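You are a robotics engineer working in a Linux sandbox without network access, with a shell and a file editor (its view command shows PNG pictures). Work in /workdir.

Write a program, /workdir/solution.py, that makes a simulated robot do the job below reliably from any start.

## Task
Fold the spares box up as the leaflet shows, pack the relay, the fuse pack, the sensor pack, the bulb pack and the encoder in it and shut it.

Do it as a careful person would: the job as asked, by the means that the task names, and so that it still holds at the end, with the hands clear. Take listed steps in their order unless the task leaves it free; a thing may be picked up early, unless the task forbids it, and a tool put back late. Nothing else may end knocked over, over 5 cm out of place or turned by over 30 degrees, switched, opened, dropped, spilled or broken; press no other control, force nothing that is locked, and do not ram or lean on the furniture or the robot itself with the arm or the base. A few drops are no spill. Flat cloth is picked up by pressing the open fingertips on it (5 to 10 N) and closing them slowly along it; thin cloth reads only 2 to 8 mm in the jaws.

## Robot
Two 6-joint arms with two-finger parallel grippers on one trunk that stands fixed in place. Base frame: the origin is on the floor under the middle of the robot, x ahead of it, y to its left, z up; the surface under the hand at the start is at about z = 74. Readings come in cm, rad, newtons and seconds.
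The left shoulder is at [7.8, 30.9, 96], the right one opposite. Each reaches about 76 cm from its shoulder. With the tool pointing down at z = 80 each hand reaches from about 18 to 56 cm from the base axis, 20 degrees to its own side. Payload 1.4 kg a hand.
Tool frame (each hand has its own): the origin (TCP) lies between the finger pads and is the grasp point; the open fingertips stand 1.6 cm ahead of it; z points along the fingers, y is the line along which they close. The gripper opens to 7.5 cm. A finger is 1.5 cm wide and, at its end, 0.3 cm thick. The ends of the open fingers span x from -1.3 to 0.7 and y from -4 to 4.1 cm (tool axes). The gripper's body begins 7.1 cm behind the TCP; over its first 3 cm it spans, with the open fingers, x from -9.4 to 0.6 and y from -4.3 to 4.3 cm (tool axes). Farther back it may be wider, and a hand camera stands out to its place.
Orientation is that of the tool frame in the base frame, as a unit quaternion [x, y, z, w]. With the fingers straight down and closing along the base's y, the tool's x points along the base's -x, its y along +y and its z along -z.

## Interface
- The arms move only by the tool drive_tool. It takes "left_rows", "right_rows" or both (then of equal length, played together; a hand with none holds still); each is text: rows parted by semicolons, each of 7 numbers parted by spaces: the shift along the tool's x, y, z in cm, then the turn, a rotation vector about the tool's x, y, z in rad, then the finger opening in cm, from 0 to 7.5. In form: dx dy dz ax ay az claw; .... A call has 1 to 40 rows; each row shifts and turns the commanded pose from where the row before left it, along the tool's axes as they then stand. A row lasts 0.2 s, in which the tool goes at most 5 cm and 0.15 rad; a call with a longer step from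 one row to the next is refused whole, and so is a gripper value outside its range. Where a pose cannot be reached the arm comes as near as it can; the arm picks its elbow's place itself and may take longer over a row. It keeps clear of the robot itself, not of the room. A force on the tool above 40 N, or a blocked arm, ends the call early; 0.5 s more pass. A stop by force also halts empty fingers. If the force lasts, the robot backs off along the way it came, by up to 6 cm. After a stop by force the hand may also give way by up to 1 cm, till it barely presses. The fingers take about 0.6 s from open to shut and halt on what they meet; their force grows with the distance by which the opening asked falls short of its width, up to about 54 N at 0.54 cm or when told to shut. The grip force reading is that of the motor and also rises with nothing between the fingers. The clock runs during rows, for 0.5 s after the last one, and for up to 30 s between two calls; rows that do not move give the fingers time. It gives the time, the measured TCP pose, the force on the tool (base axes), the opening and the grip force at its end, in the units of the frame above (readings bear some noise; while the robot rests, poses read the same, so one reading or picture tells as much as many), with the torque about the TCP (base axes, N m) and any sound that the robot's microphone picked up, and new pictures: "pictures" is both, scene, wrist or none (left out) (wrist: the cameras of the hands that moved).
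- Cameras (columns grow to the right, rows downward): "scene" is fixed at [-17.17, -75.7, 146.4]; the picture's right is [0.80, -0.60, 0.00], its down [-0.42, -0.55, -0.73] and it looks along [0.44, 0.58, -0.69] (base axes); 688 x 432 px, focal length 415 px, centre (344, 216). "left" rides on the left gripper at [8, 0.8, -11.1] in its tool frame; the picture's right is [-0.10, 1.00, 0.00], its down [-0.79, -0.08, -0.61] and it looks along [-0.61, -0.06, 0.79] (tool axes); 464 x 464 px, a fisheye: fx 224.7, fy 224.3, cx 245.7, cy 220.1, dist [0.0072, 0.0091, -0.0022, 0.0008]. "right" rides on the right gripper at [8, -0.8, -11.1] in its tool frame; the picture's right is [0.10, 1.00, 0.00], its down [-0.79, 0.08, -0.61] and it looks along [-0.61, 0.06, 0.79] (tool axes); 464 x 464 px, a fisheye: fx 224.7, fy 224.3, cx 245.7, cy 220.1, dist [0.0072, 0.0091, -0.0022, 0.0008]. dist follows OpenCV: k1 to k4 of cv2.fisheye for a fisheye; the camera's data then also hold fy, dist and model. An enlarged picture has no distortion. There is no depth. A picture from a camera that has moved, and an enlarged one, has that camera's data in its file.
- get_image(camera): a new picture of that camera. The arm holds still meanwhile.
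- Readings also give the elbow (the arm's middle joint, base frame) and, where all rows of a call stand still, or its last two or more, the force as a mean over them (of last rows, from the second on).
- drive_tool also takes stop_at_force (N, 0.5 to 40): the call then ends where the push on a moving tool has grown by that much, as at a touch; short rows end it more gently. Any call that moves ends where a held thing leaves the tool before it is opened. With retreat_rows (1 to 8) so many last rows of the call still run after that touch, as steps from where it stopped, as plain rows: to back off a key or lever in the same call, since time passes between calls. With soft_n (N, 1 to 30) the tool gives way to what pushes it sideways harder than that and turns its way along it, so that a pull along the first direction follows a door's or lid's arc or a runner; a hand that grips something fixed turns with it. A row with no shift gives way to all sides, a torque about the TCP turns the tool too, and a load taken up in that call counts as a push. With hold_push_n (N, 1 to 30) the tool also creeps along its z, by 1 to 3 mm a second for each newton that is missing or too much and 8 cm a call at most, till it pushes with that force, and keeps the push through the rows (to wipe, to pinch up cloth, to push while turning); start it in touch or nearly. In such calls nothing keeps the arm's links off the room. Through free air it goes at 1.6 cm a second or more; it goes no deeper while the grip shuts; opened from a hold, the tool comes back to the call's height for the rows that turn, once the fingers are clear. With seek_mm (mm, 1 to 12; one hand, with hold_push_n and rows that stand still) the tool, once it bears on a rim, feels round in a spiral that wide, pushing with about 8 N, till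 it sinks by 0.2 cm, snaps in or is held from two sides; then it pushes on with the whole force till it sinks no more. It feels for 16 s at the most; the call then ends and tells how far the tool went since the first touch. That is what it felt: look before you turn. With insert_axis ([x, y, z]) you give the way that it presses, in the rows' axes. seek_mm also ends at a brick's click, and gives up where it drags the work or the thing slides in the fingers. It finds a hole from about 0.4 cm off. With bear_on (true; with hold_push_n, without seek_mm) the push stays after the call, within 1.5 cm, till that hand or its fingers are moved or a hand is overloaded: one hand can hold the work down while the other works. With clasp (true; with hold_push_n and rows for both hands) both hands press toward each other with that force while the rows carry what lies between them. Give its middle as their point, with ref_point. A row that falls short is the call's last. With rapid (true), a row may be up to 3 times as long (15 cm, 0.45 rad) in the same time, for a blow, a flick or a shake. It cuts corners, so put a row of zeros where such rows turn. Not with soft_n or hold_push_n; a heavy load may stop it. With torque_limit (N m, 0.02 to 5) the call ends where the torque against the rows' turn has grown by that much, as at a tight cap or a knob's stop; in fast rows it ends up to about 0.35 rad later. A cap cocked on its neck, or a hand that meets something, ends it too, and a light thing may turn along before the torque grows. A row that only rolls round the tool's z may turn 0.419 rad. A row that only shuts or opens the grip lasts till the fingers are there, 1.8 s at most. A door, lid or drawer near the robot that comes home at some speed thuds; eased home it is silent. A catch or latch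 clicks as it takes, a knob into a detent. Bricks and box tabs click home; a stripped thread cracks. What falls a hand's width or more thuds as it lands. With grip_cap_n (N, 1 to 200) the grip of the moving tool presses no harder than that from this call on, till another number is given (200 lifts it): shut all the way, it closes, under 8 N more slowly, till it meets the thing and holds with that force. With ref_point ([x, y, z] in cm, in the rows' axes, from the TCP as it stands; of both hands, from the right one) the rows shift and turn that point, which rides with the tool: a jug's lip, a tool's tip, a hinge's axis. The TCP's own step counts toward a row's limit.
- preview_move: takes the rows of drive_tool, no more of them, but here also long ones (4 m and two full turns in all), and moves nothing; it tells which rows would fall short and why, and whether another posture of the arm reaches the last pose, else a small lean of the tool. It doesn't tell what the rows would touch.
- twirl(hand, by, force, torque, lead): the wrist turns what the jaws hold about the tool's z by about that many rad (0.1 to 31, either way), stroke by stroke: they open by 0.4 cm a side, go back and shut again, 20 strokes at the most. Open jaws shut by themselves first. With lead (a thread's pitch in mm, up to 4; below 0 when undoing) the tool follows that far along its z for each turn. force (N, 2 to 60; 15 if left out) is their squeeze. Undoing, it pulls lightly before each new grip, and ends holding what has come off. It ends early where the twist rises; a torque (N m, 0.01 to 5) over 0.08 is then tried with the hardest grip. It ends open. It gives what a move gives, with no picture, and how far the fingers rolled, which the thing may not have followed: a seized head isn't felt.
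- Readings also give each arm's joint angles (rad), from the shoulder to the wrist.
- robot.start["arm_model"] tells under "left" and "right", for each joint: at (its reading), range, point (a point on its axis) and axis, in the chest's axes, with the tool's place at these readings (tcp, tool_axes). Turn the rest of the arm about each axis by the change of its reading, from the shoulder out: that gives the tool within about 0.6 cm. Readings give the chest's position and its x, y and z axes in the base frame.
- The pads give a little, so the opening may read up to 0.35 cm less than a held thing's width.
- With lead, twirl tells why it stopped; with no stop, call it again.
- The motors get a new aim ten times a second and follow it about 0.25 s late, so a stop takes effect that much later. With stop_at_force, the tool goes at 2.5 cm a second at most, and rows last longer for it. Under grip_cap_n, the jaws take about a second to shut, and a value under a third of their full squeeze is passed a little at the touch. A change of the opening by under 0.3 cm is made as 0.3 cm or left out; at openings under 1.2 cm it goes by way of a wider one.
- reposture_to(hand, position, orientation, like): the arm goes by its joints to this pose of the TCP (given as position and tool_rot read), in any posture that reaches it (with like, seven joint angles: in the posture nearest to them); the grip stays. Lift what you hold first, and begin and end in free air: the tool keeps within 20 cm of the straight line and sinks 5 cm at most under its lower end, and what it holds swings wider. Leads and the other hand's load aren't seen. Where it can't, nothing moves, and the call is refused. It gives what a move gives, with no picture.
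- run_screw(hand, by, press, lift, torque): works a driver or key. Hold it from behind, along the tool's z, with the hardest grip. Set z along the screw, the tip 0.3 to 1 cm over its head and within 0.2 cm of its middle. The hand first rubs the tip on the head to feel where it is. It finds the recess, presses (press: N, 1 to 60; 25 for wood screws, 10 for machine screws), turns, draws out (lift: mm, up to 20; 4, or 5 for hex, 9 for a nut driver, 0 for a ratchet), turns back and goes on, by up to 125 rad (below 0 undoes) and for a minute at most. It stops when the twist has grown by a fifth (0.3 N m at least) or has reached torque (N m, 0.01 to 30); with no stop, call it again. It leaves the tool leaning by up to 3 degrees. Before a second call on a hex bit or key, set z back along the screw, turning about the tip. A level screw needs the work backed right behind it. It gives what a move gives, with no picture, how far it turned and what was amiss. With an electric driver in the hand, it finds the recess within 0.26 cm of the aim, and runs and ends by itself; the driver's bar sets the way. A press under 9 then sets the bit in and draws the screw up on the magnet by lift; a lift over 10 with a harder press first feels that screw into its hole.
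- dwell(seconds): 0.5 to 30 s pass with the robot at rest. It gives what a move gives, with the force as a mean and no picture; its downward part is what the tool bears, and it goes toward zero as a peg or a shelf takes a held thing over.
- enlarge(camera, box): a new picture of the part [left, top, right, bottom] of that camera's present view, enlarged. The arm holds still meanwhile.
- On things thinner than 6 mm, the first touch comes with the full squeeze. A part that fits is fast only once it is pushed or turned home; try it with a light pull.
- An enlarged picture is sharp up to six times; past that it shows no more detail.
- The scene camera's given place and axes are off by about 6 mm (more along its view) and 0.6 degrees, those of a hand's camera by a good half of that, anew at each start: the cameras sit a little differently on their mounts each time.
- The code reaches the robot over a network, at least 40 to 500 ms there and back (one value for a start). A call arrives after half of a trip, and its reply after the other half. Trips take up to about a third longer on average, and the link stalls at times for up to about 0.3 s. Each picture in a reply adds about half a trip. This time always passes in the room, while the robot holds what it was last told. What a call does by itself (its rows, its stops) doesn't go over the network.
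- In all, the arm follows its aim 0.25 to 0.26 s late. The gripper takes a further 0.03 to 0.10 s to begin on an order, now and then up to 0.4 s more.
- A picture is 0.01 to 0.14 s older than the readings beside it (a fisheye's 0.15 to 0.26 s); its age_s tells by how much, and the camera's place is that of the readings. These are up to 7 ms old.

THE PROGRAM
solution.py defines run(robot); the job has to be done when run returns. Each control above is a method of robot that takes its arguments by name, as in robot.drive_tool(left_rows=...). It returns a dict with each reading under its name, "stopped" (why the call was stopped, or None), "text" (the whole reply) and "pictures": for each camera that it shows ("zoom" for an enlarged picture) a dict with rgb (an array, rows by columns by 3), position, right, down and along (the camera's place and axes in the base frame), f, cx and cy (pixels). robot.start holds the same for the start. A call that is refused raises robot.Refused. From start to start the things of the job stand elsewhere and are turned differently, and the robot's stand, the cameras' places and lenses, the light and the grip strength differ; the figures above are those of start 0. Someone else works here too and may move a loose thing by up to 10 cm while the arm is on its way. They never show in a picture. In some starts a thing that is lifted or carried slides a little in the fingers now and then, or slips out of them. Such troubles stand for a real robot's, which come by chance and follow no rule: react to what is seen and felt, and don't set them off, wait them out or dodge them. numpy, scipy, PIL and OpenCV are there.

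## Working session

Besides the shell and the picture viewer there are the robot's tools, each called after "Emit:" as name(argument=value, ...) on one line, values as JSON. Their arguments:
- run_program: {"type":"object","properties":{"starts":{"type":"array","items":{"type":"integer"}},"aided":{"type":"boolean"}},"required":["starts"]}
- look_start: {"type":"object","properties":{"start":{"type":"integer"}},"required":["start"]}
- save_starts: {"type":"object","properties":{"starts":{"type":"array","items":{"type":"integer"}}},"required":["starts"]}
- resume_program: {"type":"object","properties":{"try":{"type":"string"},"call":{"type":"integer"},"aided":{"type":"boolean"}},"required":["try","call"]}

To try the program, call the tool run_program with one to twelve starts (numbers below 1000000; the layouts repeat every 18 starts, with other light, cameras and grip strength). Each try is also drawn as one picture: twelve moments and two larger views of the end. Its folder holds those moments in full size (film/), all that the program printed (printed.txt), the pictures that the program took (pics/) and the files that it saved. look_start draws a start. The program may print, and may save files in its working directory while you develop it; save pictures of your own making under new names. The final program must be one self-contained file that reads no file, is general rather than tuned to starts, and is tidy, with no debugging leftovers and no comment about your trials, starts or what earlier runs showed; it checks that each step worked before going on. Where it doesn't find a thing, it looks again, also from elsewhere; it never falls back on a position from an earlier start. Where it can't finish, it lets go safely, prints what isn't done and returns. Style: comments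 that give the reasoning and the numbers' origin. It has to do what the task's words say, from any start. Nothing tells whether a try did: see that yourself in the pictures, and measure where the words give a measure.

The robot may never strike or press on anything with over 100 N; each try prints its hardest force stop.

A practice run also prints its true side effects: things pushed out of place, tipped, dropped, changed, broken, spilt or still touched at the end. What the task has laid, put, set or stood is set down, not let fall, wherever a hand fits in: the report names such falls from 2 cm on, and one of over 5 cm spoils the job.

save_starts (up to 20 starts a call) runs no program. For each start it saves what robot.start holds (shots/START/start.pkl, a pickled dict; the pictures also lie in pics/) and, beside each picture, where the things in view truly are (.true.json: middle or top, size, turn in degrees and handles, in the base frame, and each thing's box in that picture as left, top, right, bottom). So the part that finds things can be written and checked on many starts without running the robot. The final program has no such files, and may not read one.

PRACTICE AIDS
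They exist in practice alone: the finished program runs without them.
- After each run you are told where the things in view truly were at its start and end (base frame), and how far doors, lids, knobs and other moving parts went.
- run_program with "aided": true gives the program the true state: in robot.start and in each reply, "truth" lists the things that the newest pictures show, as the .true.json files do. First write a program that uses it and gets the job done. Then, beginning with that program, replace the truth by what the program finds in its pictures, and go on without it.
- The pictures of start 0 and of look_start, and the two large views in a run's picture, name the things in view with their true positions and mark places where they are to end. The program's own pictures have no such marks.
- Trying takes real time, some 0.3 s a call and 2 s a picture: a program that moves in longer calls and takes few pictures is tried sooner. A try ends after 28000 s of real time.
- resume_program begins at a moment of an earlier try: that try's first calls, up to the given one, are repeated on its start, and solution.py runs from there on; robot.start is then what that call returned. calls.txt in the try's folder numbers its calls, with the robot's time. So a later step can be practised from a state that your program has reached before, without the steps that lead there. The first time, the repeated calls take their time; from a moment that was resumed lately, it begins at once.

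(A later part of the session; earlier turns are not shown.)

```bash
cd /workdir && wc -l src/*.py && cat src/h_ways.py
```

```text
   113 src/a_geom.py
   120 src/b_arm.py
   111 src/c_box.py
   241 src/d_see.py
   132 src/e_room.py
   245 src/f_hands.py
    83 src/g_survey.py
   279 src/h_ways.py
   208 src/i_plan.py
   733 src/j_job.py
    14 src/k_main.py
  2279 total


# ---------------------------------------------------------------------------------------------------- ways to work
SIDES = ["right side", "left side"]
FRONT = ["front", "top", "inner", "right tab", "left tab"]
ROLLED = FRONT + ["right front ear", "left front ear"]
END = TIP - .3 * X                     # the middle of the shut fingers' end, which is 1.5 by 0.6 cm


class Way:
    """One way to do a step: the hand, and its key poses and openings in the frame of the box or item. The hand has to
    keep off the box but for the panels in `ignores`. It bears with `force`, or with `least` if it can't do more, on
    the points in `stands`, which need the table under them."""
    cost, force, least, stands, ignores = 0.0, 0.0, 0.0, np.zeros((1, 3)), []
    sweeps = []                        # angles that the creases pass, at which the box must not meet the hand that holds it
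    shared = None                      # how many of the key poses that hand stays for, if not for all


def combinations(kind, *fixed, **choices):
    """A way for each combination of the choices, which also serves as its key."""
    ways = []
    for values in itertools.product(*choices.values()):
        ways.append(kind(*fixed, **dict(zip(choices, values))))
        ways[-1].key = (kind.__name__, *values)
    return ways


def bearing(deg):
    """Unit vectors in a crease's frame, at these angles up from the flat panel."""
    return np.stack([cos(deg), 0 * cos(deg), sin(deg)], -1)


def strip(wall, top, up, bend, out):
    """The point `out` cm along the panel beyond a wall and its top, with the wall at `up` and the rest bent by `bend`."""
    return wall * bearing(up) + top * bearing(up + bend / 2) + out * bearing(up + bend)


class Astride(Way):
    """A hand astride a crease, `station` cm from its middle, closing across it. `sign` says which way round the hand
    is, and `lean` how far it leans along the crease. The crease's frame has x out along the flat panel and z up."""
    CHOICES = dict(hand=HANDS, sign=[1, -1], lean=[-30, -15, 0, 15, 30])

    def __init__(self, name, hand, station, sign, lean):
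        self.name, self.hand, self.sign, self.lean, self.cost = name, hand, sign, lean, abs(lean) / 30
        k = NAMES.index(name)
        out, along = np.cross(Z, AXIS[k]), station + 22 * ("wing" in name)
        self.frame = pose(np.column_stack([out, np.cross(Z, out), Z]), PIVOT[k] + abs(AXIS[k]) * along)

    def finger(self, opening, side):
        """The tip of the outer (1) or inner (-1) finger, in the tool frame."""
        return TIP + np.asarray(side * self.sign * opening / 2)[..., None] * Y

    def at(self, tilt, opening, x, z, side=-1):
        """The pose with that finger's tip at (x, z) of the crease's frame. A positive tilt raises the outer finger."""
        R = turn(Y, -np.asarray(tilt, float)) @ turn(X, self.lean) @ frame(-Z, self.sign * Y)
        place = np.asarray(x)[..., None] * X + (np.asarray(z)[..., None] + .5 * abs(sin(self.lean))) * Z
        return self.frame @ placed(R, place, self.finger(np.asarray(opening, float), side))


class Fold(Astride):
    """One finger pins the card inside the crease, the other works the flap from outside, up to a tilt of `tilt`.
    The two creases of the front wall's top bend as one."""
    force, least = 26.0, 20.0          # with less, the flap levers the pinned panel off the table
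    GAP = .6                           # between the outer pad and the flap's edge, for the hand to come down
    HOOKS = 27                         # the angle from which the flap's edge slides up a closing pad (friction 0.5)

    def __init__(self, box, name, hand, station, sign, lean, tilt):
        super().__init__(name, hand, station, sign, lean)
        self.creases, outer = ("top,inner", "inner") if name == "top" else (name, name)
        x = np.arange(3, 6, .02)
        self.length = x[_inside(NAMES.index(outer), apply(self.frame, x[:, None] * X)) > 0].max()
        self.angle, self.tilt = box[self.creases], tilt
        self.inset = min(5.6, OPEN - self.GAP - self.length * max(cos(self.angle), 0))
        self.cost += (49 - tilt) / 15 if self.angle < self.HOOKS else abs(42 - tilt) / 15
        # To reach the edge of a flat flap, the outer finger goes down on the table. The pad begins 0.5 cm from the
        # finger's corner on the side of the tool's -x, so a lean to that side lifts the pad off the edge.
        self.level = -3.5 * (self.angle < 10)
        self.cost += (self.angle < 10) * (2.5 if sign * lean > 0 else .5 * bool(lean))
        # The last pose is for a look at the flap's inner face: from straight above, a standing flap is seen edge-on.
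        self.openings, over = np.array([OPEN, OPEN, 6, 3, OPEN, OPEN]), max(self.length * sin(self.angle), 2) + 2.5
        self.poses = self.at([-2, -2, tilt / 2, tilt, tilt, tilt / 2], self.openings, -self.inset, [over, .15, .15, .15, .15, 7])
        self.stands = apply(self.frame, [[-self.inset, 0, 0], [0, 0, 0]])
        self.ignores = list(itertools.compress(NAMES, CARRIES[NAMES.index(name)]))


class Hold(Astride):
    """A grip on both faces of a standing wall, `height` cm up and leaning out by `slant` degrees: to draw the box over
    the table, or to hold it down with that wall upright. If there is a `sway`, a last pose leans it out by that much."""

    def __init__(self, name, hand, station, sign, lean, force=0.0, height=2.2, slant=0, sway=0):
        super().__init__(name, hand, station, sign, lean)
        self.openings, self.force, self.least = np.array([5, 5, 0, 0][:3 + bool(sway)]), force, .6 * force
        slants = np.array([slant, slant, slant, sway])
        out = height * sin(slants) + [.8, .8, 0, 0] if name != "front" else -.34
        self.poses = self.at(-slants, 0, out, np.array([6.5, height, height, height]))[:len(self.openings)]
        self.ignores, self.stands = ROLLED if name == "front" else [name], apply(self.frame, [[-1, 0, 0]]) * (force > 0)


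class Nudge(Hold):
    """A grip on a wing of the raised lid that leans it in."""

    def __init__(self, box, name, hand, station, sign, lean):
        super().__init__(name, hand, station, sign, lean, sway=-16)
        self.poses = inv(box.base) @ box.panels()[NAMES.index("lid")] @ self.poses


class Press(Way):
    """Shut fingers that press on a spot by the lowest corner of their end, to pin the box while the other hand works.
    They lean out from the arm's foot and to one side, and are rolled from the middle of the wrist's range."""
    CHOICES = dict(hand=HANDS, lean=[-15, 0, 15, 30, 42], side=[-32, -16, 0, 16, 32], roll=[-90, -45, 0, 45, 90])

    def __init__(self, arms, base, force, spot, hand, lean, side, roll):
        self.hand, self.force, self.least, self.stands, self.openings = hand, force, .6 * force, np.array([spot]), np.zeros(2)
        self.ignores = ROLLED if spot[2] > 1 else []
        self.out = base[:3, :3].T @ unit((apply(base, spot) - arms[hand].foot) * [1, 1, 0])
        R = turn(self.out, side) @ turn(np.cross(self.out, Z), lean) @ frame(-Z, -self.out) @ turn(Z, roll)
        self.point = END - np.clip(8 * R[2], -1, 1) * [.75, .3, 0]
        self.poses = placed(R, self.stands + [[0, 0, 6], [0, 0, 0]], self.point)
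        # The nearer to the box's middle, the less the box tends to turn about the fingers.
        self.cost = norm(self.stands[0]) / 8 + np.hypot(lean, side) / 40


class Seat(Way):
    """Shut fingers press on the top of the rolled wall, with the 1.5 cm of their ends across it."""
    force, least, ignores = 24.0, 18.0, ROLLED

    def __init__(self, hand, station, sign, lean):
        self.hand, self.stands, self.openings, self.cost = hand, np.array([[station, -7.7, 4.95]]), np.zeros(2), abs(lean) / 20
        self.poses = placed(turn(Y, lean) @ frame(-Z, sign * Y), self.stands + [[0, 0, 5], [0, 0, 0]], END)


class Poke(Way):
    """Shut fingers push an ear round while the other hand holds the box. They lean back so that only their tips
    touch it, low down: a push at its top would tip the side wall in and jam the ear on the card under it, or later
    bend the wall out. `facing` is the angle from the push to the tool's x at first; the hand follows a share of the turn.
    Where room is short it starts with only a `part` of its lean, since the first degrees take little force."""
    CHOICES = dict(hand=HANDS, facing=range(-150, 181, 30), share=[1, .66, .33, 0], part=[1, .35])
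    RADIUS, HEIGHT = 4.3, 1.7

    def __init__(self, box, name, hand, facing, share, part):
        self.name, self.hand, self.ignores = name, hand, [name]
        side = PARENT[NAMES.index(name)]
        mirror = np.r_[np.sign(OUTLINE[NAMES.index(name)].mean(0)), 1]
        way = lambda deg: (cos(deg)[:, None] * Y - sin(deg)[:, None] * X) * mirror
        self.angles = e = np.arange(-27, 151, 3.0)
        ahead, off = way(e + 90), facing + (share - 1) * e
        # Over their last 3.2 cm the fingers widen by 1.3 cm on their backs and by 1.9 cm on the side of the tool's -x.
        lean = 5 + atan(np.hypot(1.3 * sin(off), 1.9 * np.minimum(cos(off), 0)), 3.2)
        R = turn(np.cross(ahead, Z), lean * np.interp(e, [0, 33], [part, 1])) @ frame(-Z, way(e + 90 + off))
        clear = CARD / 2 + np.hypot(.75 * cos(off), .3 * sin(off))
        tips = [9.65, 7.82, self.HEIGHT] * mirror + self.RADIUS * way(e) - clear[:, None] * ahead
        # On a side wall that leans out, the ear rises as it turns in; tips that got under it would lever the wall down.
        leaning = about(PIVOT[side], AXIS[side], np.clip(box.angles[side], 72, 90) - 92)
        self.path, self.ahead = placed(R, apply(leaning, tips), END), rotate(leaning, ahead)
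        self.claws, self.points = 0 * e, np.tile(END, (len(e), 1))
        self.pushes = np.interp(e, [-8, 15, 150], [0, 1, 2.6])[:, None] * self.ahead
        keys = self.path[np.searchsorted(e, [-27, 0, 30, 63, 105, 150])]
        self.poses = np.concatenate([raised(keys[:1], 6), keys, raised(keys[3:4], 6)])
        self.openings, self.cost = np.zeros(len(self.poses)), lean.mean() / 25 + 1.5 * (1 - part)


class Roll(Astride):
    """A fingertip gets under the raised edge of the front strip, pushes it up till the wall stands, and bends the inner
    wall over and down. The other finger then meets it from outside the front wall."""
    WALL, TOP, INNER = 4.79, .68, 4.67
    ignores, sweeps = FRONT, [{"front": 90, "top": half, "inner": half} for half in (15, 30, 45, 60)]

    def __init__(self, box, hand, station, sign, lean, tilt):
        super().__init__("front", hand, station, sign, lean)
        first, rise = np.clip(box["top,inner"], 0, 150), np.arange(np.clip(box["front"] - 6, 0, 84), 90, 3)
        self.angles = bend = np.r_[first + 0 * rise, np.linspace(first, 180, int((180 - first) / 3) + 1)]
        up, self.bent = np.r_[rise, np.full(len(bend) - len(rise), 90)], len(rise)
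        # The edge rides on the finger's back, which is 22 degrees steeper than the finger, till the strip is steeper still.
        edge, back = strip(self.WALL, self.TOP, up, bend, self.INNER), 112 + tilt
        # The top's two creases lie so close that a push far out bends only the weaker one, and the tabs then hang too
        # high. So the tip goes down to 1.6 cm from them as soon as there is room, and stays there till the top is bent.
        overlap = np.minimum(np.interp(up + 2 * bend, [70, 115], [1.47, 3.1]), np.interp(bend, [115, 150], [3.1, 1.47]))
        tips = edge - overlap[:, None] * bearing(np.maximum(up + bend, back)) + .3 * bearing(np.maximum(up + np.minimum(bend, 120), back) - 90)
        tips[:, 2] = np.maximum(tips[:, 2], .35)
        tilts = np.maximum(np.interp(bend, [0, 60, 90, 160], [tilt, max(tilt, -46), max(tilt, -37), 0]) + up - 90, tilt)
        # The outer fingertip stays 1 cm below the front wall's top. Once the push on the strip is downward, it has to
        # hold that wall against the ears, or the strip would come to lie on them.
        outside = (np.where(up < 90, .15, np.interp(bend, [55, 90], [1, .15])) - (tips * bearing(up - 90)).sum(1)) / np.maximum(sin(up - tilts), .3)
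        below = ((tips * bearing(up)).sum(1) - 3.8) / np.maximum(-cos(up - tilts), .1)
        widest = np.maximum((tips[:, 2] - 2.5) / sin(-tilt), outside * (bend > 90))          # it keeps 2.5 cm off the table
        self.claws = np.clip(np.minimum(np.maximum(outside, below), widest), 0, OPEN)
        self.path, self.points = self.at(tilts, self.claws, tips[:, 0], tips[:, 2]), self.finger(self.claws, -1)
        self.ahead = rotate(self.frame, bearing(up + bend + 90))
        # While the edge rides on the finger, friction lifts it, and that needs a push along the strip.
        # A strip that is steep already needs less of it, and would fold under it.
        along = np.interp(up + bend, [back, back + 25, back + 50], [4, 1, 0]) * np.interp(first, [30, 50], [1, .4])
        rising = (np.interp(up + bend, [first, first + 9], [-.5, 1.8])[:, None] * bearing(up + bend + 90) -
                  along[:, None] * bearing(up + bend / 2) + np.interp(first, [45, 90], [0, 3.5]) * bearing(up + 90))
        inward, down = (np.interp(bend, [0, 15, 45, 90, 115, 150, 180], f)
                        for f in ([1.5, 3.5, 3.5, 3, 3, 2.2, 1.5], [0, 0, 2, 8, 8.5, 5.5, 4]))
        self.pushes = rotate(self.frame, np.where(up[:, None] < 90, rising, -np.c_[inward, 0 * bend, down]))
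        start = tips[0] + 1.5 * bearing(max(up[0] + first, 90) - 90)
        claw, now = min(self.claws[0] + 2.5 * (first > 60), OPEN), strip(self.WALL, self.TOP, box["front"], first, self.INNER)
        entry = self.at(tilts[0], claw, max(now[0] + 2, start[0]), np.array([max(now[2], start[2], 3) + 3, start[2]]))
        keys = np.r_[0, self.bent // 2, np.linspace(self.bent, len(bend) - 1, 5).astype(int)]
        self.poses = np.concatenate([entry, self.path[keys], self.at([10], 0, -.34, 1.8)])
        self.openings, self.cost = np.r_[claw, claw, self.claws[keys], 0], self.cost + (50 + tilt) / 20


class Raise(Hold):
    """A grip on the lid's flap or one of its wings, which swings the lid and the back wall up as one piece."""
    ANGLE = 56

    def __init__(self, box, name, hand, station, sign, lean):
        super().__init__(name, hand, station, sign, lean)
        swing = lambda deg: about(PIVOT[NAMES.index("back")], X, deg)
        self.angles = np.arange(self.ANGLE, min(box["back"], 40), -1.5)[::-1]
        self.path, self.claws, self.points = swing(self.angles) @ self.poses[2], 0 * self.angles, np.tile(TIP, (len(self.angles), 1))
        # A slight pull along the lid keeps its own crease straight.
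        self.ahead, self.pushes = rotate(swing(self.angles), Z), rotate(swing(self.angles), [0, 2, 3])
        self.rest = swing(.6 * (self.ANGLE - 14)) @ self.poses[2]
        self.poses = np.concatenate([inv(box.base) @ box.panels()[NAMES.index("lid")] @ self.poses, self.path[[len(self.path) // 2, -1]]])
        self.openings = np.r_[self.openings, 0, 0]


class Shut(Astride):
    """The outer finger gets under the raised lid, pushes it up and bends it over the box. From ALONE degrees on, its
    push holds the box down by itself. The flap, whose crease can't be set beyond 90 degrees, would land on the front
    wall at LANDS degrees, so from NEAR on the inner finger stands before it, ready to tuck it in."""
    WALL, LID, LEVER, ALONE, NEAR, LANDS = 4.84, 15.32, 10.5, 51, 69, 77
    ignores, shared, sweeps = NAMES, 7, [{"back": 90, "lid": lid} for lid in (20, 32, 44, ALONE + 3)]

    def __init__(self, box, hand, station, sign, lean, tilt):
        super().__init__("back", hand, station, sign, lean)
        alone = box["back,lid"] > 90 + self.ALONE - 4      # a lid that has stayed this far down is met from above
        first, rise = np.clip(box["lid"], 0, (self.NEAR if alone else self.ALONE) - 3), np.arange(np.clip(box["back"], 0, 84) - 3, 90, 3)
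        self.angles = bend = np.r_[first + 0 * rise, np.arange(90, first, -1.5)[::-1]]
        up, self.bent = np.r_[rise, np.full(len(bend) - len(rise), 90)], len(rise)
        edge, slope = strip(self.WALL, 0, up, bend, self.LID), up + bend
        # The lid's edge rides on the finger's pad till the lid is the steeper of the two.
        inset = np.interp(slope, [50, 90], [2.2, self.LID - self.LEVER])
        self.tips = edge - inset[:, None] * bearing(np.maximum(slope, 90 + tilt)) + .2 * bearing(slope - 90)
        tilts = np.interp(slope - 90, [0, 35, 50, 75, 84], [tilt, max(tilt, -34), -20, -5, -10])
        self.claws = np.full(len(bend), OPEN)
        self.path, self.points = self.at(tilts, OPEN, self.tips[:, 0], self.tips[:, 2], 1), self.finger(self.claws, 1)
        self.ahead = rotate(self.frame, bearing(slope + 90))
        self.pushes = 2 * self.ahead
        last = [self.tuck(self.NEAR, OPEN), self.tuck(self.LANDS + 3, 4), self.path[-1]]
        if alone:
            self.shared, self.poses = 0, np.array([raised(self.path[0], 8), self.path[0], *last])
        else:
            entry = raised(self.path[:1], -.5) @ pose(p=[[0, 0, -9], [0, 0, -2]])
            self.poses = np.array([*entry, *self.path[np.r_[0, self.bent // 2, self.bent, np.searchsorted(bend, [33, self.ALONE])]], *last])
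        self.openings = np.r_[np.full(len(self.poses) - 2, OPEN), 4, OPEN]
        self.cost += (50 + tilt) / 20

    def tuck(self, lid, opening):
        """The outer finger on the lid at this angle, and the hand tilted so that the inner one just clears the front wall."""
        x, _, z = self.tips[np.searchsorted(self.angles, lid)]
        return self.at(min(lid - 60, 14), opening, x, z, 1)


class Carry(Way):
    """A grip on an item, across its width or its length, with `spare` cm more opening than it needs. The hand leans
    only about the line along which it closes, so that both fingertips stay equally low, 0.45 cm over the table."""
    stands = NOTHING

    def __init__(self, item, hand, lengthwise, lean, spare):
        self.hand, self.width, self.cost = hand, item.size[1 - lengthwise], abs(lean) / 30 + lengthwise + (3 - spare) / 2
        heights = .45 + .75 * abs(sin(lean)) + .8 * cos(lean) + np.array([7.5, 3, 0])
        self.poses = placed(turn(Z, 90 * lengthwise) @ turn(Y, lean) @ frame(-Z, X), np.outer(heights, Z), END - .8 * Z)
        self.openings = np.full(3, min(self.width + spare, OPEN))


class Rake(Press):
    """Shut fingers press on an item that no grip can get at, and slide it by `shift`."""
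    CHOICES = dict(hand=HANDS, lean=[-20, 0, 20, 45, 54, 62], side=range(-48, 49, 16), roll=range(-90, 91, 45))

    def __init__(self, arms, item, shift, **slant):
        super().__init__(arms, item.T, 6.0, (0, 0, item.size[2]), **slant)
        self.shift, self.ignores = shift, []
        # The hand comes in from the side that the item is to go to, where there is room.
        self.poses, self.openings = pose(p=np.outer([.5, 0, 1, 1], shift)) @ self.poses[[0, 1, 1, 0]], np.zeros(4)
        self.stands = np.array([1.4 * self.shift])
```

```bash
cd /workdir && cat src/j_job.py
```

```text
# ---------------------------------------------------------------------------------------------------- the job
# A crease that has been bent to some angle springs back to 55 % of what that angle exceeds 14 degrees by, or to 64 %
# if it was held there this long (s). So a wall has to go to about 150 degrees to stand upright by itself.
SETTING = 10
EARS = ["left back ear", "right back ear", "left front ear", "right front ear"]


class Job:
    def __init__(self, robot):
        self.hands = Hands(robot)
        self.planner = Planner(self.hands)
        self.packed = {}                   # the items in the box, by name, with their poses in its frame
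        self.tried = (None,)               # the key of the way that was chosen last

    @property
    def box(self):
        return self.hands.box

    def until(self, done, step, review, tries=6):
        """Repeats a step till it is done. When it fails, the hands draw back, `review` looks how things stand, and the
        way that failed counts as dearer from then on."""
        while not done():
            try:
                step()
            except Failed as failure:
                print("   FAILED", failure)  # dbg
                tries -= 1
                if not tries:
                    raise
                self.planner.spurned.append(self.tried)
                self.hands.withdraw()
                review()

    # ------------------------------------------------------------------------------------------------ looking
    def look(self, h, ranges={}, slack=1.5, rival=None, sure=True):
        """Corrects the box's place, and the angles of the named creases within their ranges, from the hand's picture;
        or takes the angles of `rival`, if they fit better. Returns the view if the box's edges agree with the result
        and, if it has to be `sure`, with no other."""
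        view = self.hands.picture(h)

        def fit(box, free, slack):
            box = search(view, box, slack, free)
            # Creases that were never touched are flat; the others, and the ears of a standing wall, may have given a little.
            touched = abs(box.angles) + np.isin(NAMES, EARS) * box.angles[PARENT] > 1
            fine, points, bad = refine(view, box, .1, np.where(np.isin(NAMES, ",".join(free).split(",")), 20, np.where(touched, 2, .01)))
            good = len(points[0]) if points else 0
            # Brown print on a leaflet passes for card by its colour, so the edges count too, each like 20 pixels.
            return view.agreement(box, True) + 20 * (good - 3 * bad), good - bad, fine, free

        for slack, least in ((slack, 25), (10, 50)):       # somebody may have moved the box by 10 cm
            fits = [fit(self.box, ranges, slack)] + ([fit(self.box.bent(rival), {}, slack)] if rival else [])
            _, support, box, free = max(fits, key=lambda result: result[0])
            if support > least:
                if sure and not decided(view, box, free):
                    return None
                self.hands.box = box
                return view
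        return None

    def inspect(self, ranges={}, rival=None, eye=(0, 2, 27)):
        """Looks at the box from a viewpoint near `eye`, and from others if that shows nothing for sure."""
        used, points = [], apply(self.box.base, [(x, y, 3) for x in (-11, 11) for y in (-11, 0, 14)])
        for names, ends in ranges.items():                 # the panels in question count most, wherever they may stand
            name = names.split(",")[-1]
            corners = np.insert(OUTLINE[NAMES.index(name)], 2, 0, 1)
            points = np.vstack([points] + [self.box.bent(dict.fromkeys(names.split(","), a)).point(name, corners) for a in ends])
        for sure in (True, True, False, False):
            h = self.hands.vantage(points, apply(self.box.base, eye), used)
            view = h and self.look(h, ranges, 3, rival, sure)
            if view:
                return self.notice(view)
            used += [self.hands.arm[h].camera(self.hands.joints(h))[:3, 3]] if h else []
            if not sure:
                ranges = {**{n: (40, 93) for n in SIDES if 40 < self.box[n] and self.box["front"] < 80}, **ranges}
        raise Failed("the box can't be made out")

    def sight(self, views, item, reach=np.inf, least=1.3, anywhere=False):
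        """Corrects the item's place if the views show it within `reach` of where it was. Only at first may it be among
        what the map takes for things that have to stay."""
        room, others = self.hands.room, [other.cloud() for other in self.hands.loose if other is not item]
        others += [apply(self.box.base, other.cloud()) for other in self.packed.values()]
        wanted = lambda p: (norm(p - item.T[:3, 3]) < reach and lookup(room.inland, p) > -1 and (anywhere or lookup(room.to_things, p) > 0)
                            and all(norm((p - cloud.mean(0))[:2]) > 2.5 for cloud in others))
        T = find_item(views, item.name, self.box, others, wanted, least)
        if T is not None:                  # of the headings that look alike, the one nearest to the old one is kept
            change = wrapped(2 * (heading(T) - heading(item.T))) / 2 * (item.name != "encoder")
            item.T = pose(turn(Z, heading(item.T) + change), T[:3, 3])
        return T is not None

    def notice(self, view):
        """Keeps track of loose items that happen to be in plain sight, since somebody may move them."""
        for item in self.hands.loose:
            before = item.T
            if norm(before[:3, 3] - view.T[:3, 3]) < 45 and self.sight([view], item, 12, 1.45):
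                if norm(item.T[:3, 3] - before[:3, 3]) < 2 or np.isfinite(self.box.hit(view.T[:3, 3], unit(item.T[None, :3, 3] - view.T[:3, 3]))).any():
                    item.T = before

    def seek(self, item, anywhere=False):
        """Looks for an item from over its last place, and then all over the table. Returns the views."""
        hands, last, views = self.hands, item.T[:3, 3], []
        places = GRID[10::36, 10::36].reshape(-1, 3)
        places = places[lookup(hands.room.inland, places) > 3]
        for place in [last, last, *places[np.argsort(norm(places - last))]]:
            h = hands.vantage(place + 7 * np.array([X, -X, Y, -Y]), place + 26 * Z, [view.T[:3, 3] for view in views])
            views += [hands.picture(h)] if h else []
            if h and self.sight(views[-1:], item, least=1.3 if anywhere or item.name == "encoder" else 1.1, anywhere=anywhere):
                return views
        # One that has fallen may stand on its edge and fit its outline poorly; then it is where most pictures put it.
        if not anywhere and self.sight(views, item, least=1.05):
            return views
        raise Failed("the %s is not in sight" % item.name)

    def take_stock(self):
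        hands = self.hands
        views = survey(hands)
        for name in SIZES:
            item = Item(name, pose(p=apply(self.box.base, -20 * Y)))
            if not self.sight(views, item, anywhere=True):
                views += self.seek(item, anywhere=True)
            hands.loose.append(item)
        hands.room = Room(views, self.box, hands.loose)

    # ------------------------------------------------------------------------------------------------ getting there
    def plan(self, ways, holders=list):
        """A way for the step and one to hold the box for it. If there is no good one as things lie, the box is first
        drawn to a better place, and items that are in the way are carried off."""
        hands, planner = self.hands, self.planner
        for draws in range(4):
            choices = ways(), holders()
            # The balls that wrap the hand are a little generous, so once the box has been moved a tight way will do.
            here = first_of(planner.choose(*choices, self.box.base[None], litter=hands.litter(), spare=spare) for spare in (.3, -.1)[:1 + draws])
            # A way with upright hands, well inside their reach, costs about 3, and so does such a holder.
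            safe = here and planner.footing(self.box.base) > planner.FOOTING
            if draws == 3 or safe and here.cost < 4.5 + 3 * bool(here.holder):
                break
            # The box won't get to a new place exactly, so that has to leave more room; more still if it has missed one.
            bases, effort, grip = planner.places()
            there = first_of(planner.choose(*choices, bases, effort, allowed=lambda place: not place or grip(place), spare=spare)
                             for spare in (1.2, .7)[bool(here or not draws):])
            if not there or safe and here.cost < there.cost + 1:
                break
            goal, drawer = bases[there.place], grip(there.place) if there.place else None
            print("  plan: here %s there %.1f" % (here and round(here.cost, 1), there.cost), there.way.key)  # dbg
            self.clear([(w, goal) for w in (there.way, there.holder, drawer) if w] + [(drawer, self.box.base)] * bool(drawer),
                       planner.sweep(goal) if drawer else NOTHING)
            if drawer:
                self.draw(drawer, goal)
        if not here:
            raise Failed("the hands can't get to the box")
        self.tried = here.way.key
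        print(here.way.key, here.holder and here.holder.key, "cost %.1f" % here.cost)  # dbg
        return here.way, here.holder

    def hover(self, way, base, claw=None, alone=False):
        """Takes the hand to the first pose of its way. Tells whether that was far."""
        hands, h = self.hands, way.hand
        goal, claw = hands.arm[h].solve(base @ way.poses[0]), way.openings[0] if claw is None else claw
        far = norm(goal - hands.joints(h))
        if far > .05 or abs(claw - hands.claw[h]) > .1:
            hands.travel(h, goal, claw, alone, **{} if hands.carrier else {"grip_cap_n": 200})
        return far > .45

    def approach(self, way, second=None):
        """Brings the hand over its work, and the other hand over the `second` way's, and makes sure by a look that
        the box is still where these ways fit."""
        hands, ways = self.hands, [way, second] if second else [way]
        for again in (False, True):
            if not second:
                hands.park(OTHER[way.hand])
            far = [self.hover(w, self.box.base, alone=w is second) for w in ways]
            if again or not any(far):
                return
            before, view = self.box.base, self.look(way.hand) or second and self.look(second.hand)
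            self.notice(view) if view else self.inspect()
            if any(np.isinf(self.planner.costs([w], self.box.base[None], 0)) or self.planner.gap(w, self.box.base, hands.litter()) < -.8 for w in ways):
                raise Failed("the box or an item has been moved")
            if view and norm(self.box.base[:3, 3] - before[:3, 3]) < 1.5:
                return

    def bear(self, h, T, point, force, aside=np.zeros(3)):
        """Sets the hand down on the card before it pushes: the aim for a push lies well to one side of the spot.
        Returns the force that it bears with."""
        # The force is reckoned from the motors, so friction and a fast ramp can take it to the robot's limit of 40 N.
        for share in (1, .8, .65):
            push = np.outer([0, 0, .3, 1], aside) - np.outer([2, 2, .6 * force, force], share * Z)
            if not self.hands.follow(h, [T] * 4, push=(push, point), step=1.2):
                return share * force
        raise Failed("the %s hand can't bear on the card" % h)

    def grasp(self, way):
        """Comes down astride a wall and shuts on it."""
        self.hands.settle(way.hand, self.box.base @ way.poses[1])
        self.hands.follow(way.hand, self.box.base @ blend(way.poses[1], way.poses[2], [.3, .6, 1, 1]), [3.5, 2, 0, 0], still=2)
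        if not .1 < self.hands.opening(way.hand) < (1.5 if way.name == "front" else .7):
            raise Failed("the %s is not between the fingers" % way.name)

    def let_go(self, way):
        hands, base = self.hands, self.box.base
        if isinstance(way, Hold):
            hands.follow(way.hand, base @ way.poses[[2, 2, 2]], [0, 0, 1.5], step=2.5)
        hands.follow(way.hand, base @ way.poses[1::-1], way.openings[1::-1], step=3)

    def draw(self, way, goal):
        """Draws the box to `goal` by one of its walls, held 0.4 cm high so that the hand can't press it on the table."""
        hands, h, self.tried = self.hands, way.hand, way.key
        print("draw", way.key, goal[:2, 3], "%.0f" % heading(goal))  # dbg
        before = self.box.base
        self.approach(way)
        base = self.box.base
        if norm(base[:3, 3] - before[:3, 3]) > 2 or cdist(hands.litter()[:, :2], self.planner.sweep(goal)[len(FACE):, :2]).min(initial=9) < .3:
            raise Failed("the box or an item has been moved")
        self.grasp(way)
        if not hands.follow(h, raised(blend(base, goal, np.linspace(0, 1, 7)) @ way.poses[2], .4), step=1.5):
            hands.settle(h, goal @ way.poses[2])
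        hands.box = Box(hands.pose(h) @ inv(way.poses[2]), self.box.angles).flat()
        self.let_go(way)
        self.look(h, slack=3) or self.inspect()

    def both(self, ways, holders):
        """Plans a step for two hands, brings them to their places, and holds the box down with one of them."""
        hands = self.hands
        way, holder = self.plan(ways, holders)
        if holder is None:
            self.approach(way)
            return way, holder
        self.approach(holder, way)
        if isinstance(holder, Hold):
            self.grasp(holder)
            holder.force = self.bear(holder.hand, self.box.base @ holder.poses[2], TIP, holder.force)
        else:
            # On the narrow top of the front wall, a push toward the lid keeps the fingers from sliding off outward.
            high = holder.stands[0, 2] > 1
            hands.settle(holder.hand, self.box.base @ raised(holder.poses[1], 1), within=.15 if high else .4)
            self.bear(holder.hand, self.box.base @ raised(holder.poses[1], -.2), holder.point, holder.force, 2.5 * high * self.box.base[:3, 1])
            print("     holder at", apply(inv(self.box.base) @ hands.pose(holder.hand), holder.point))  # dbg
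        self.look(way.hand)
        return way, holder

    def shove(self, way, first, last, stride, most, tries=4):
        """Pushes along the way's path against a crease. The arm yields by about 1 cm for every 2 N, so it goes by
        strides, and after each the push is corrected, by `most` N at most, for what the fingertip is off. Returns the
        angle that the tip has got to."""
        hands, h, base = self.hands, way.hand, self.box.base
        tips = apply(base @ way.path, way.points)
        goal, reached, forward, aside = first, first, 0.0, np.zeros(3)
        for _ in range(3 * (last - first) // stride + tries):
            part = np.r_[goal + 3:min(reached + stride, last):3, max(goal, min(reached + stride, last))]
< truncated lines 250-476 >
...s, way.hand, way.key
        print("carry", item.name, way.key, item.T[:2, 3], "->", goal[:2, 3])  # dbg
        before = item.T
        hands.park(OTHER[h])
        self.hover(way, before @ turned)
        if not self.sight([hands.picture(h)], item, 13, 1.1):
            self.seek(item)
            hands.park(OTHER[h])
        source = item.T @ turned
        print("   seen off by", (inv(before) @ item.T)[:2, 3], "%.0f" % heading(inv(before) @ item.T), hands.robot.item(item))  # dbg
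        if np.isinf(self.planner.costs([way], source[None], -3)) or self.planner.gap(way, source, hands.litter(item), self.box) < -.5:
            raise Failed("the %s has been moved" % item.name)
        if norm(hands.pose(h)[:3, 3] - (source @ way.poses[0])[:3, 3]) > 2.5:
            self.hover(way, source)
        hands.settle(h, source @ way.poses[1])
        hands.follow(h, source @ way.poses[2], push=(-Z, TIP), step=1.5)
        if apply(hands.pose(h), TIP)[2] > apply(source @ way.poses[2], TIP)[2] + 1:
            raise Failed("a finger has landed on the %s" % item.name)
        hands.play(h, hands.aim[h], 0, still=1, grip_cap_n=20)
        width = hands.opening(h)
        print("   width %.2f" % width, "tip", apply(inv(source) @ hands.pose(h), TIP))  # dbg
        hands.loose.remove(item)
        hands.carrier = h
        try:
            held = lambda: hands.opening(h) > 1.2
            if held():
                hands.follow(h, source @ way.poses[[1, 0]], step=2.5)
            if held():
                self.hover(way, goal, 0)
            if held() and boxed:
                slot = inv(self.box.base) @ goal
                self.look(h)
                goal = self.box.base @ slot
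            if held():
                hands.settle(h, goal @ way.poses[1], within=.3)
                hands.follow(h, raised(goal @ way.poses[2], -.1), push=(-2 * Z, TIP), step=1.5)
            if not held():
                raise Failed("the %s is not in the fingers" % item.name)
            if apply(hands.pose(h), TIP)[2] > apply(goal @ way.poses[2], TIP)[2] + 1.5:
                raise Failed("the %s has met something on its way down" % item.name)
            hands.play(h, hands.aim[h], hands.opening(h) + 1.1, still=2)
            hands.carrier = None
        finally:
            under = hands.pose(h) @ inv(way.poses[2])
            item.T = pose(turn(Z, heading(under)), [*under[:2, 3], TABLE])
            hands.loose.append(item)
        hands.follow(h, goal @ way.poses[[1, 0]], step=2.5)
        hands.play(h, hands.aim[h], OPEN, grip_cap_n=200)
        # In the box, a wall or another item may hide it; there it can only lie where the fingers have let it go.
        if not self.sight([hands.picture(h)], item, 4, 1.1) and not boxed:
            self.seek(item)
        print("   put off by", (inv(goal) @ item.T)[:2, 3], hands.robot.item(item))  # dbg

    def rake(self, item):
        hands = self.hands
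        cloud = np.vstack([self.box.cloud(), hands.litter(item)])
        # It goes 9 cm, best toward x = 42, the middle of the hands' reach, and to where there is room round it.
        shifts = 9 * turn(Z, np.arange(0, 360, 20.0))[:, 0]
        path = apply(item.T, shifts * np.array([.5, 1])[:, None, None])
        room = np.minimum(hands.room.gap(path), cKDTree(cloud).query(path)[0]) - item.size[0] / 2
        worth = np.minimum(room[1], 5) - abs(path[1, :, 0] - 42)
        ways = [way for k in np.argsort(-worth) if room[:, k].min() > 1
                for way in self.planner.ranked(combinations(Rake, hands.arm, item, shifts[k], **Rake.CHOICES), item.T, 2)[:40]]
        # The balls that wrap the hand are a little generous, so a tight way is better than none.
        way = next((way for least in (.6, 0, -.6) for way in ways if self.planner.gap(way, item.T, hands.litter(item), self.box) > least), None)
        if way is None:
            raise Failed("the %s is out of reach" % item.name)
        h, self.tried, before = way.hand, way.key, item.T
        print("rake", item.name, way.key, item.T[:2, 3])  # dbg
        hands.park(OTHER[h])
        self.hover(way, item.T)
        self.sight([hands.picture(h)], item, 13, 1.1)
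        if norm(item.T[:3, 3] - before[:3, 3]) > 3:
            raise Failed("the %s has been moved" % item.name)
        before = item.T
        print("   ", hands.robot.item(item))  # dbg
        hands.settle(h, before @ raised(way.poses[1], 1.2))
        self.bear(h, before @ way.poses[1], way.point, way.force)
        hands.follow(h, before @ blend(way.poses[1], way.poses[2], [.25, .5, .75, 1]), push=(-way.force * Z, way.point), step=1)
        hands.follow(h, before @ way.poses[2:], step=2)
        item.T = before @ pose(p=way.shift)
        self.sight([hands.picture(h)], item, 13, 1.1) or self.seek(item)
        print("   ", hands.robot.item(item))  # dbg
        if norm(item.T[:3, 3] - before[:3, 3]) < 2:
            raise Failed("the %s does not come along" % item.name)

    def clear(self, uses, ground):
        """Carries items off that lie on this ground, or in the way of the hands in these uses (way, place of the box)."""
        balls = [self.hands.arm[way.hand].balls(self.hands.arm[way.hand].solve(base @ way.poses), way.openings) for way, base in uses]
        centres = np.vstack([ground] + [c.reshape(-1, 3) for c, _ in balls])
        radii = np.concatenate([np.ones(len(ground))] + [np.tile(r, len(c)) for c, r in balls])
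        zone = centres[centres[:, 2] - radii < TABLE + 4]
        todo = lambda: [item for item in self.hands.loose if (cdist(item.cloud(), centres) - radii).min() < 1]
        moving = []

        def once():
            for item in todo():
                found = self.planner.transfer(item, *self.planner.spots(item, zone))
                if found:
                    moving.append(item)
                    return self.carry(item, *found)
            for item in todo():
                item.bother += 3
            raise Failed("the %s can't be got out of the way" % todo()[0].name)

        self.until(lambda: not todo() or len(moving) > 8, once, lambda: self.seek(moving[-1]) if moving else None, 3)

    def slots(self, item):
        """The free ones of six places in the box, as poses in its frame. Items lie lengthwise from its front to its
        back, clear of where the lid's flap (y below -6.2) and its wings come down."""
        poses = pose(turn(Z, [[90], [-90]]), [(x, y, CARD / 2) for x in (-5, 0, 5) for y in (item.size[0] / 2 - 5.7, 6.9 - item.size[0] / 2)]).reshape(-1, 4, 4)
        taken = np.vstack([other.cloud() for other in self.packed.values()] + [apply(inv(self.box.base), self.hands.litter(item))])
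        return poses[[cdist(apply(T, item.points)[:, :2], taken[:, :2]).min(initial=9) > .8 for T in poses]]

    def inside(self, item):
        return (abs(apply(inv(self.box.base), item.cloud())[:, :2] - (0, .7)) < (9.3, 7.7)).all()

    def stow(self, item):
        item.T = inv(self.box.base) @ item.T
        self.hands.loose.remove(item)
        self.packed[item.name] = item

    def pack(self):
        hands, planner, moving, lost = self.hands, self.planner, [], []

        def review():
            self.inspect()
            try:
                self.seek(moving[-1])
            except Failed:                 # it may have fallen behind another item, so those go first
                lost.append(moving[-1])

        def once():
            moving.append(hands.loose[0])
            if len(moving) > 25:
                raise Failed("the %s does not get into the box" % moving[-1].name)
            for item in sorted(hands.loose, key=lambda item: (lost.count(item), -item.size[0])):
                found = planner.transfer(item, self.box.base @ self.slots(item), boxed=True)
                if found:
                    moving[-1] = item
                    self.carry(item, *found, boxed=True)
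                    if not self.inside(item):
                        raise Failed("the %s does not lie in the box" % item.name)
                    return self.stow(item)
                if self.inside(item):          # it has slipped into the box, to where no grip fits
                    return self.stow(item)
            # No grip suits both an item and the box: the item goes by way of a place where one does, or is raked to one.
            item = moving[-1]
            found = planner.by_way(item, self.box.base @ self.slots(item))
            self.carry(item, *found) if found else self.rake(item)

        self.until(lambda: not hands.loose, once, review, 10)

    # ------------------------------------------------------------------------------------------------ the lid
    def edge(self):
        """Where the middle of the lid's front edge is, in the box's frame."""
        return apply(inv(self.box.base), self.box.point("lid", PIVOT[NAMES.index("flap")]))

    def raise_lid(self):
        """Leaves the lid's edge high enough for a finger to get under it, with the hand clear of the table."""
        hands, review = self.hands, lambda: self.inspect({"back": (0, 45)}, eye=(14, 10, 26))

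        def once():
            way, holder = self.both(lambda: combinations(Raise, self.box, name=["flap", "right wing", "left wing"], station=[-2, 0, 2], **Astride.CHOICES),
                                    lambda: self.planner.grips(force=16.0, height=2.9, stations=(-4, -2)))
            h, base = way.hand, self.box.base
            self.grasp(way)
            self.shove(way, 0, len(way.path) - 1, 12, 8)
            hands.wait(SETTING)
            hands.follow(h, base @ way.rest, step=1.5)
            self.let_go(holder)
            here = hands.pose(h)
            hands.follow(h, [here, here, here @ pose(p=-7 * Z)], [3, 5, 5], step=2)
            hands.box = self.box.bent({"back": 22})
            review()
            if self.edge()[2] < 4.8:
                raise Failed("the lid does not stay up")

        self.until(lambda: self.edge()[2] >= 4.8, once, review)

    def shutting(self):
        """The ways to shut the lid, and to hold the box for that by the top of its front wall."""
        ways = lambda: combinations(Shut, self.box, station=[-2.5, 0, 2.5], tilt=[-42, -34, -26], **Astride.CHOICES)
        return ways, lambda: self.pins([(x, -7.82, 4.85) for x in (-2.5, 0, 2.5)], 10) if ways()[0].shared else []

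    def tuck(self, way):
        """Once it bears on the front wall, the flap won't slide. So the inner finger pushes it in while it hangs free,
        and the outer one then lowers the lid; if that sinks past its landing, the flap is behind the wall."""
        hands, h, base = self.hands, way.hand, self.box.base
        for opening in (4.4, 3.7, 3):
            openings = np.linspace(hands.claw[h], opening, 3)
            hands.follow(h, base @ [way.tuck(way.NEAR + up, claw) for up, claw in enumerate(openings)], openings, step=1, still=2, grip_cap_n=12)
            self.tell(way, "pushed %.1f" % opening)  # dbg
            hands.follow(h, base @ way.tuck(way.LANDS + 6, opening), opening, (-3 * Z, way.finger(opening, 1)), step=1, still=2)
            self.tell(way, "lowered")  # dbg
            if apply(inv(base) @ hands.pose(h), way.finger(hands.opening(h), 1))[2] < way.tips[np.searchsorted(way.angles, way.LANDS), 2] - .05:
                break
        else:
            raise Failed("the lid's flap does not go in")
        opening = max(hands.opening(h) + 1.2, 5.6)
        hands.follow(h, base @ way.tuck(way.LANDS + 3, opening), opening, (-3 * Z, way.finger(opening, 1)), step=1)
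        # The lid is pressed home, and forward, since the push on its flap has leant the back wall out.
        for lid, down, forward in ((84, 2, 0), (90, 2, 0), (90, 7, 2), (90, 12, 3)):
            hands.follow(h, base @ way.path[np.searchsorted(way.angles, lid)], OPEN, (-down * Z - forward * base[:3, 1], way.finger(OPEN, 1)), step=1, still=1)
            self.tell(way, "pressed %d" % down)  # dbg
        hands.wait(SETTING)
        hands.follow(h, base @ [raised(way.path[-1], up) for up in (0, 2, 8)], step=1.5, grip_cap_n=200)

    def shut(self):
        hands, shut = self.hands, lambda: self.edge()[1] < -6 and self.edge()[2] < 5.9
        review, strays = lambda: self.inspect({"back": (10, 92), "lid": (0, 92)}, {"back": 90, "lid": 90}, (15, -6, 24)), []

        def once():
            while strays:
                self.straighten(strays.pop())
            way, holder = self.both(*self.shutting())
            h, (alone, near) = way.hand, np.searchsorted(way.angles, [way.ALONE, way.NEAR])
            if holder:
                self.get_under(way)
                self.push_up(way, 0, way.bent)
                if self.shove(way, way.bent, alone, 12, 4, tries=0) < way.ALONE - 5:
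                    strays[:] = SIDES + ["right wing", "left wing"]
                    raise Failed("the lid's wings do not go in")
                hands.box = self.box.bent({"back": 90, "lid": way.ALONE, EARS[0]: 90, EARS[1]: 90})
                self.let_go(holder)
                hands.follow(holder.hand, self.box.base @ holder.poses[0] @ pose(p=-6 * Z), step=3)
                hands.travel(holder.hand, PARKED[holder.hand], alone=True)
                self.look(h, {"lid": (35, 65)}, 2)
            else:
                hands.settle(h, self.box.base @ way.path[0])
            self.shove(way, alone if holder else 0, near, 6, 3, tries=1)
            hands.box = self.box.bent({"back": 90, "lid": way.NEAR})
            for _ in range(2):
                self.look(h, {"lid": (40, 90)}, 1)
                if self.box["back,lid"] < 90 + way.NEAR - 12:
                    raise Failed("the lid does not go down")
                hands.settle(h, self.box.base @ way.tuck(way.NEAR, OPEN), within=.2)
            self.tell(way, "tilted")  # dbg
            self.tuck(way)
            hands.box = self.box.bent({"back": 90, "lid": 90})
            review()
            if not shut():
                raise Failed("the lid does not stay shut")

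        self.until(shut, once, review)

    def steps(self):
        """The leaflet's steps in their order, with the packing before the last."""
        return [("finding the blank and the items", self.take_stock),
                ("folding the sides up", lambda: self.fold(dict.fromkeys(SIDES, (80, 149)))),
                ("turning the ears in", self.fold_ears),
                ("raising the front wall and locking it over the ears", self.close_front),
                # Under 85 degrees a wing catches on its side's top. The flap is left lower, to rub on the front wall and hold the lid.
                ("folding the lid's wings and flap up", lambda: self.fold({"right wing": (87, 155), "left wing": (87, 155), "flap": (78, 147)})),
                ("raising the lid", self.raise_lid),
                # With the box already where the lid can be shut, it need not be drawn about full.
                ("packing the items", lambda: (self.plan(*self.shutting()), self.pack())),
                ("shutting the lid", self.shut)]
```

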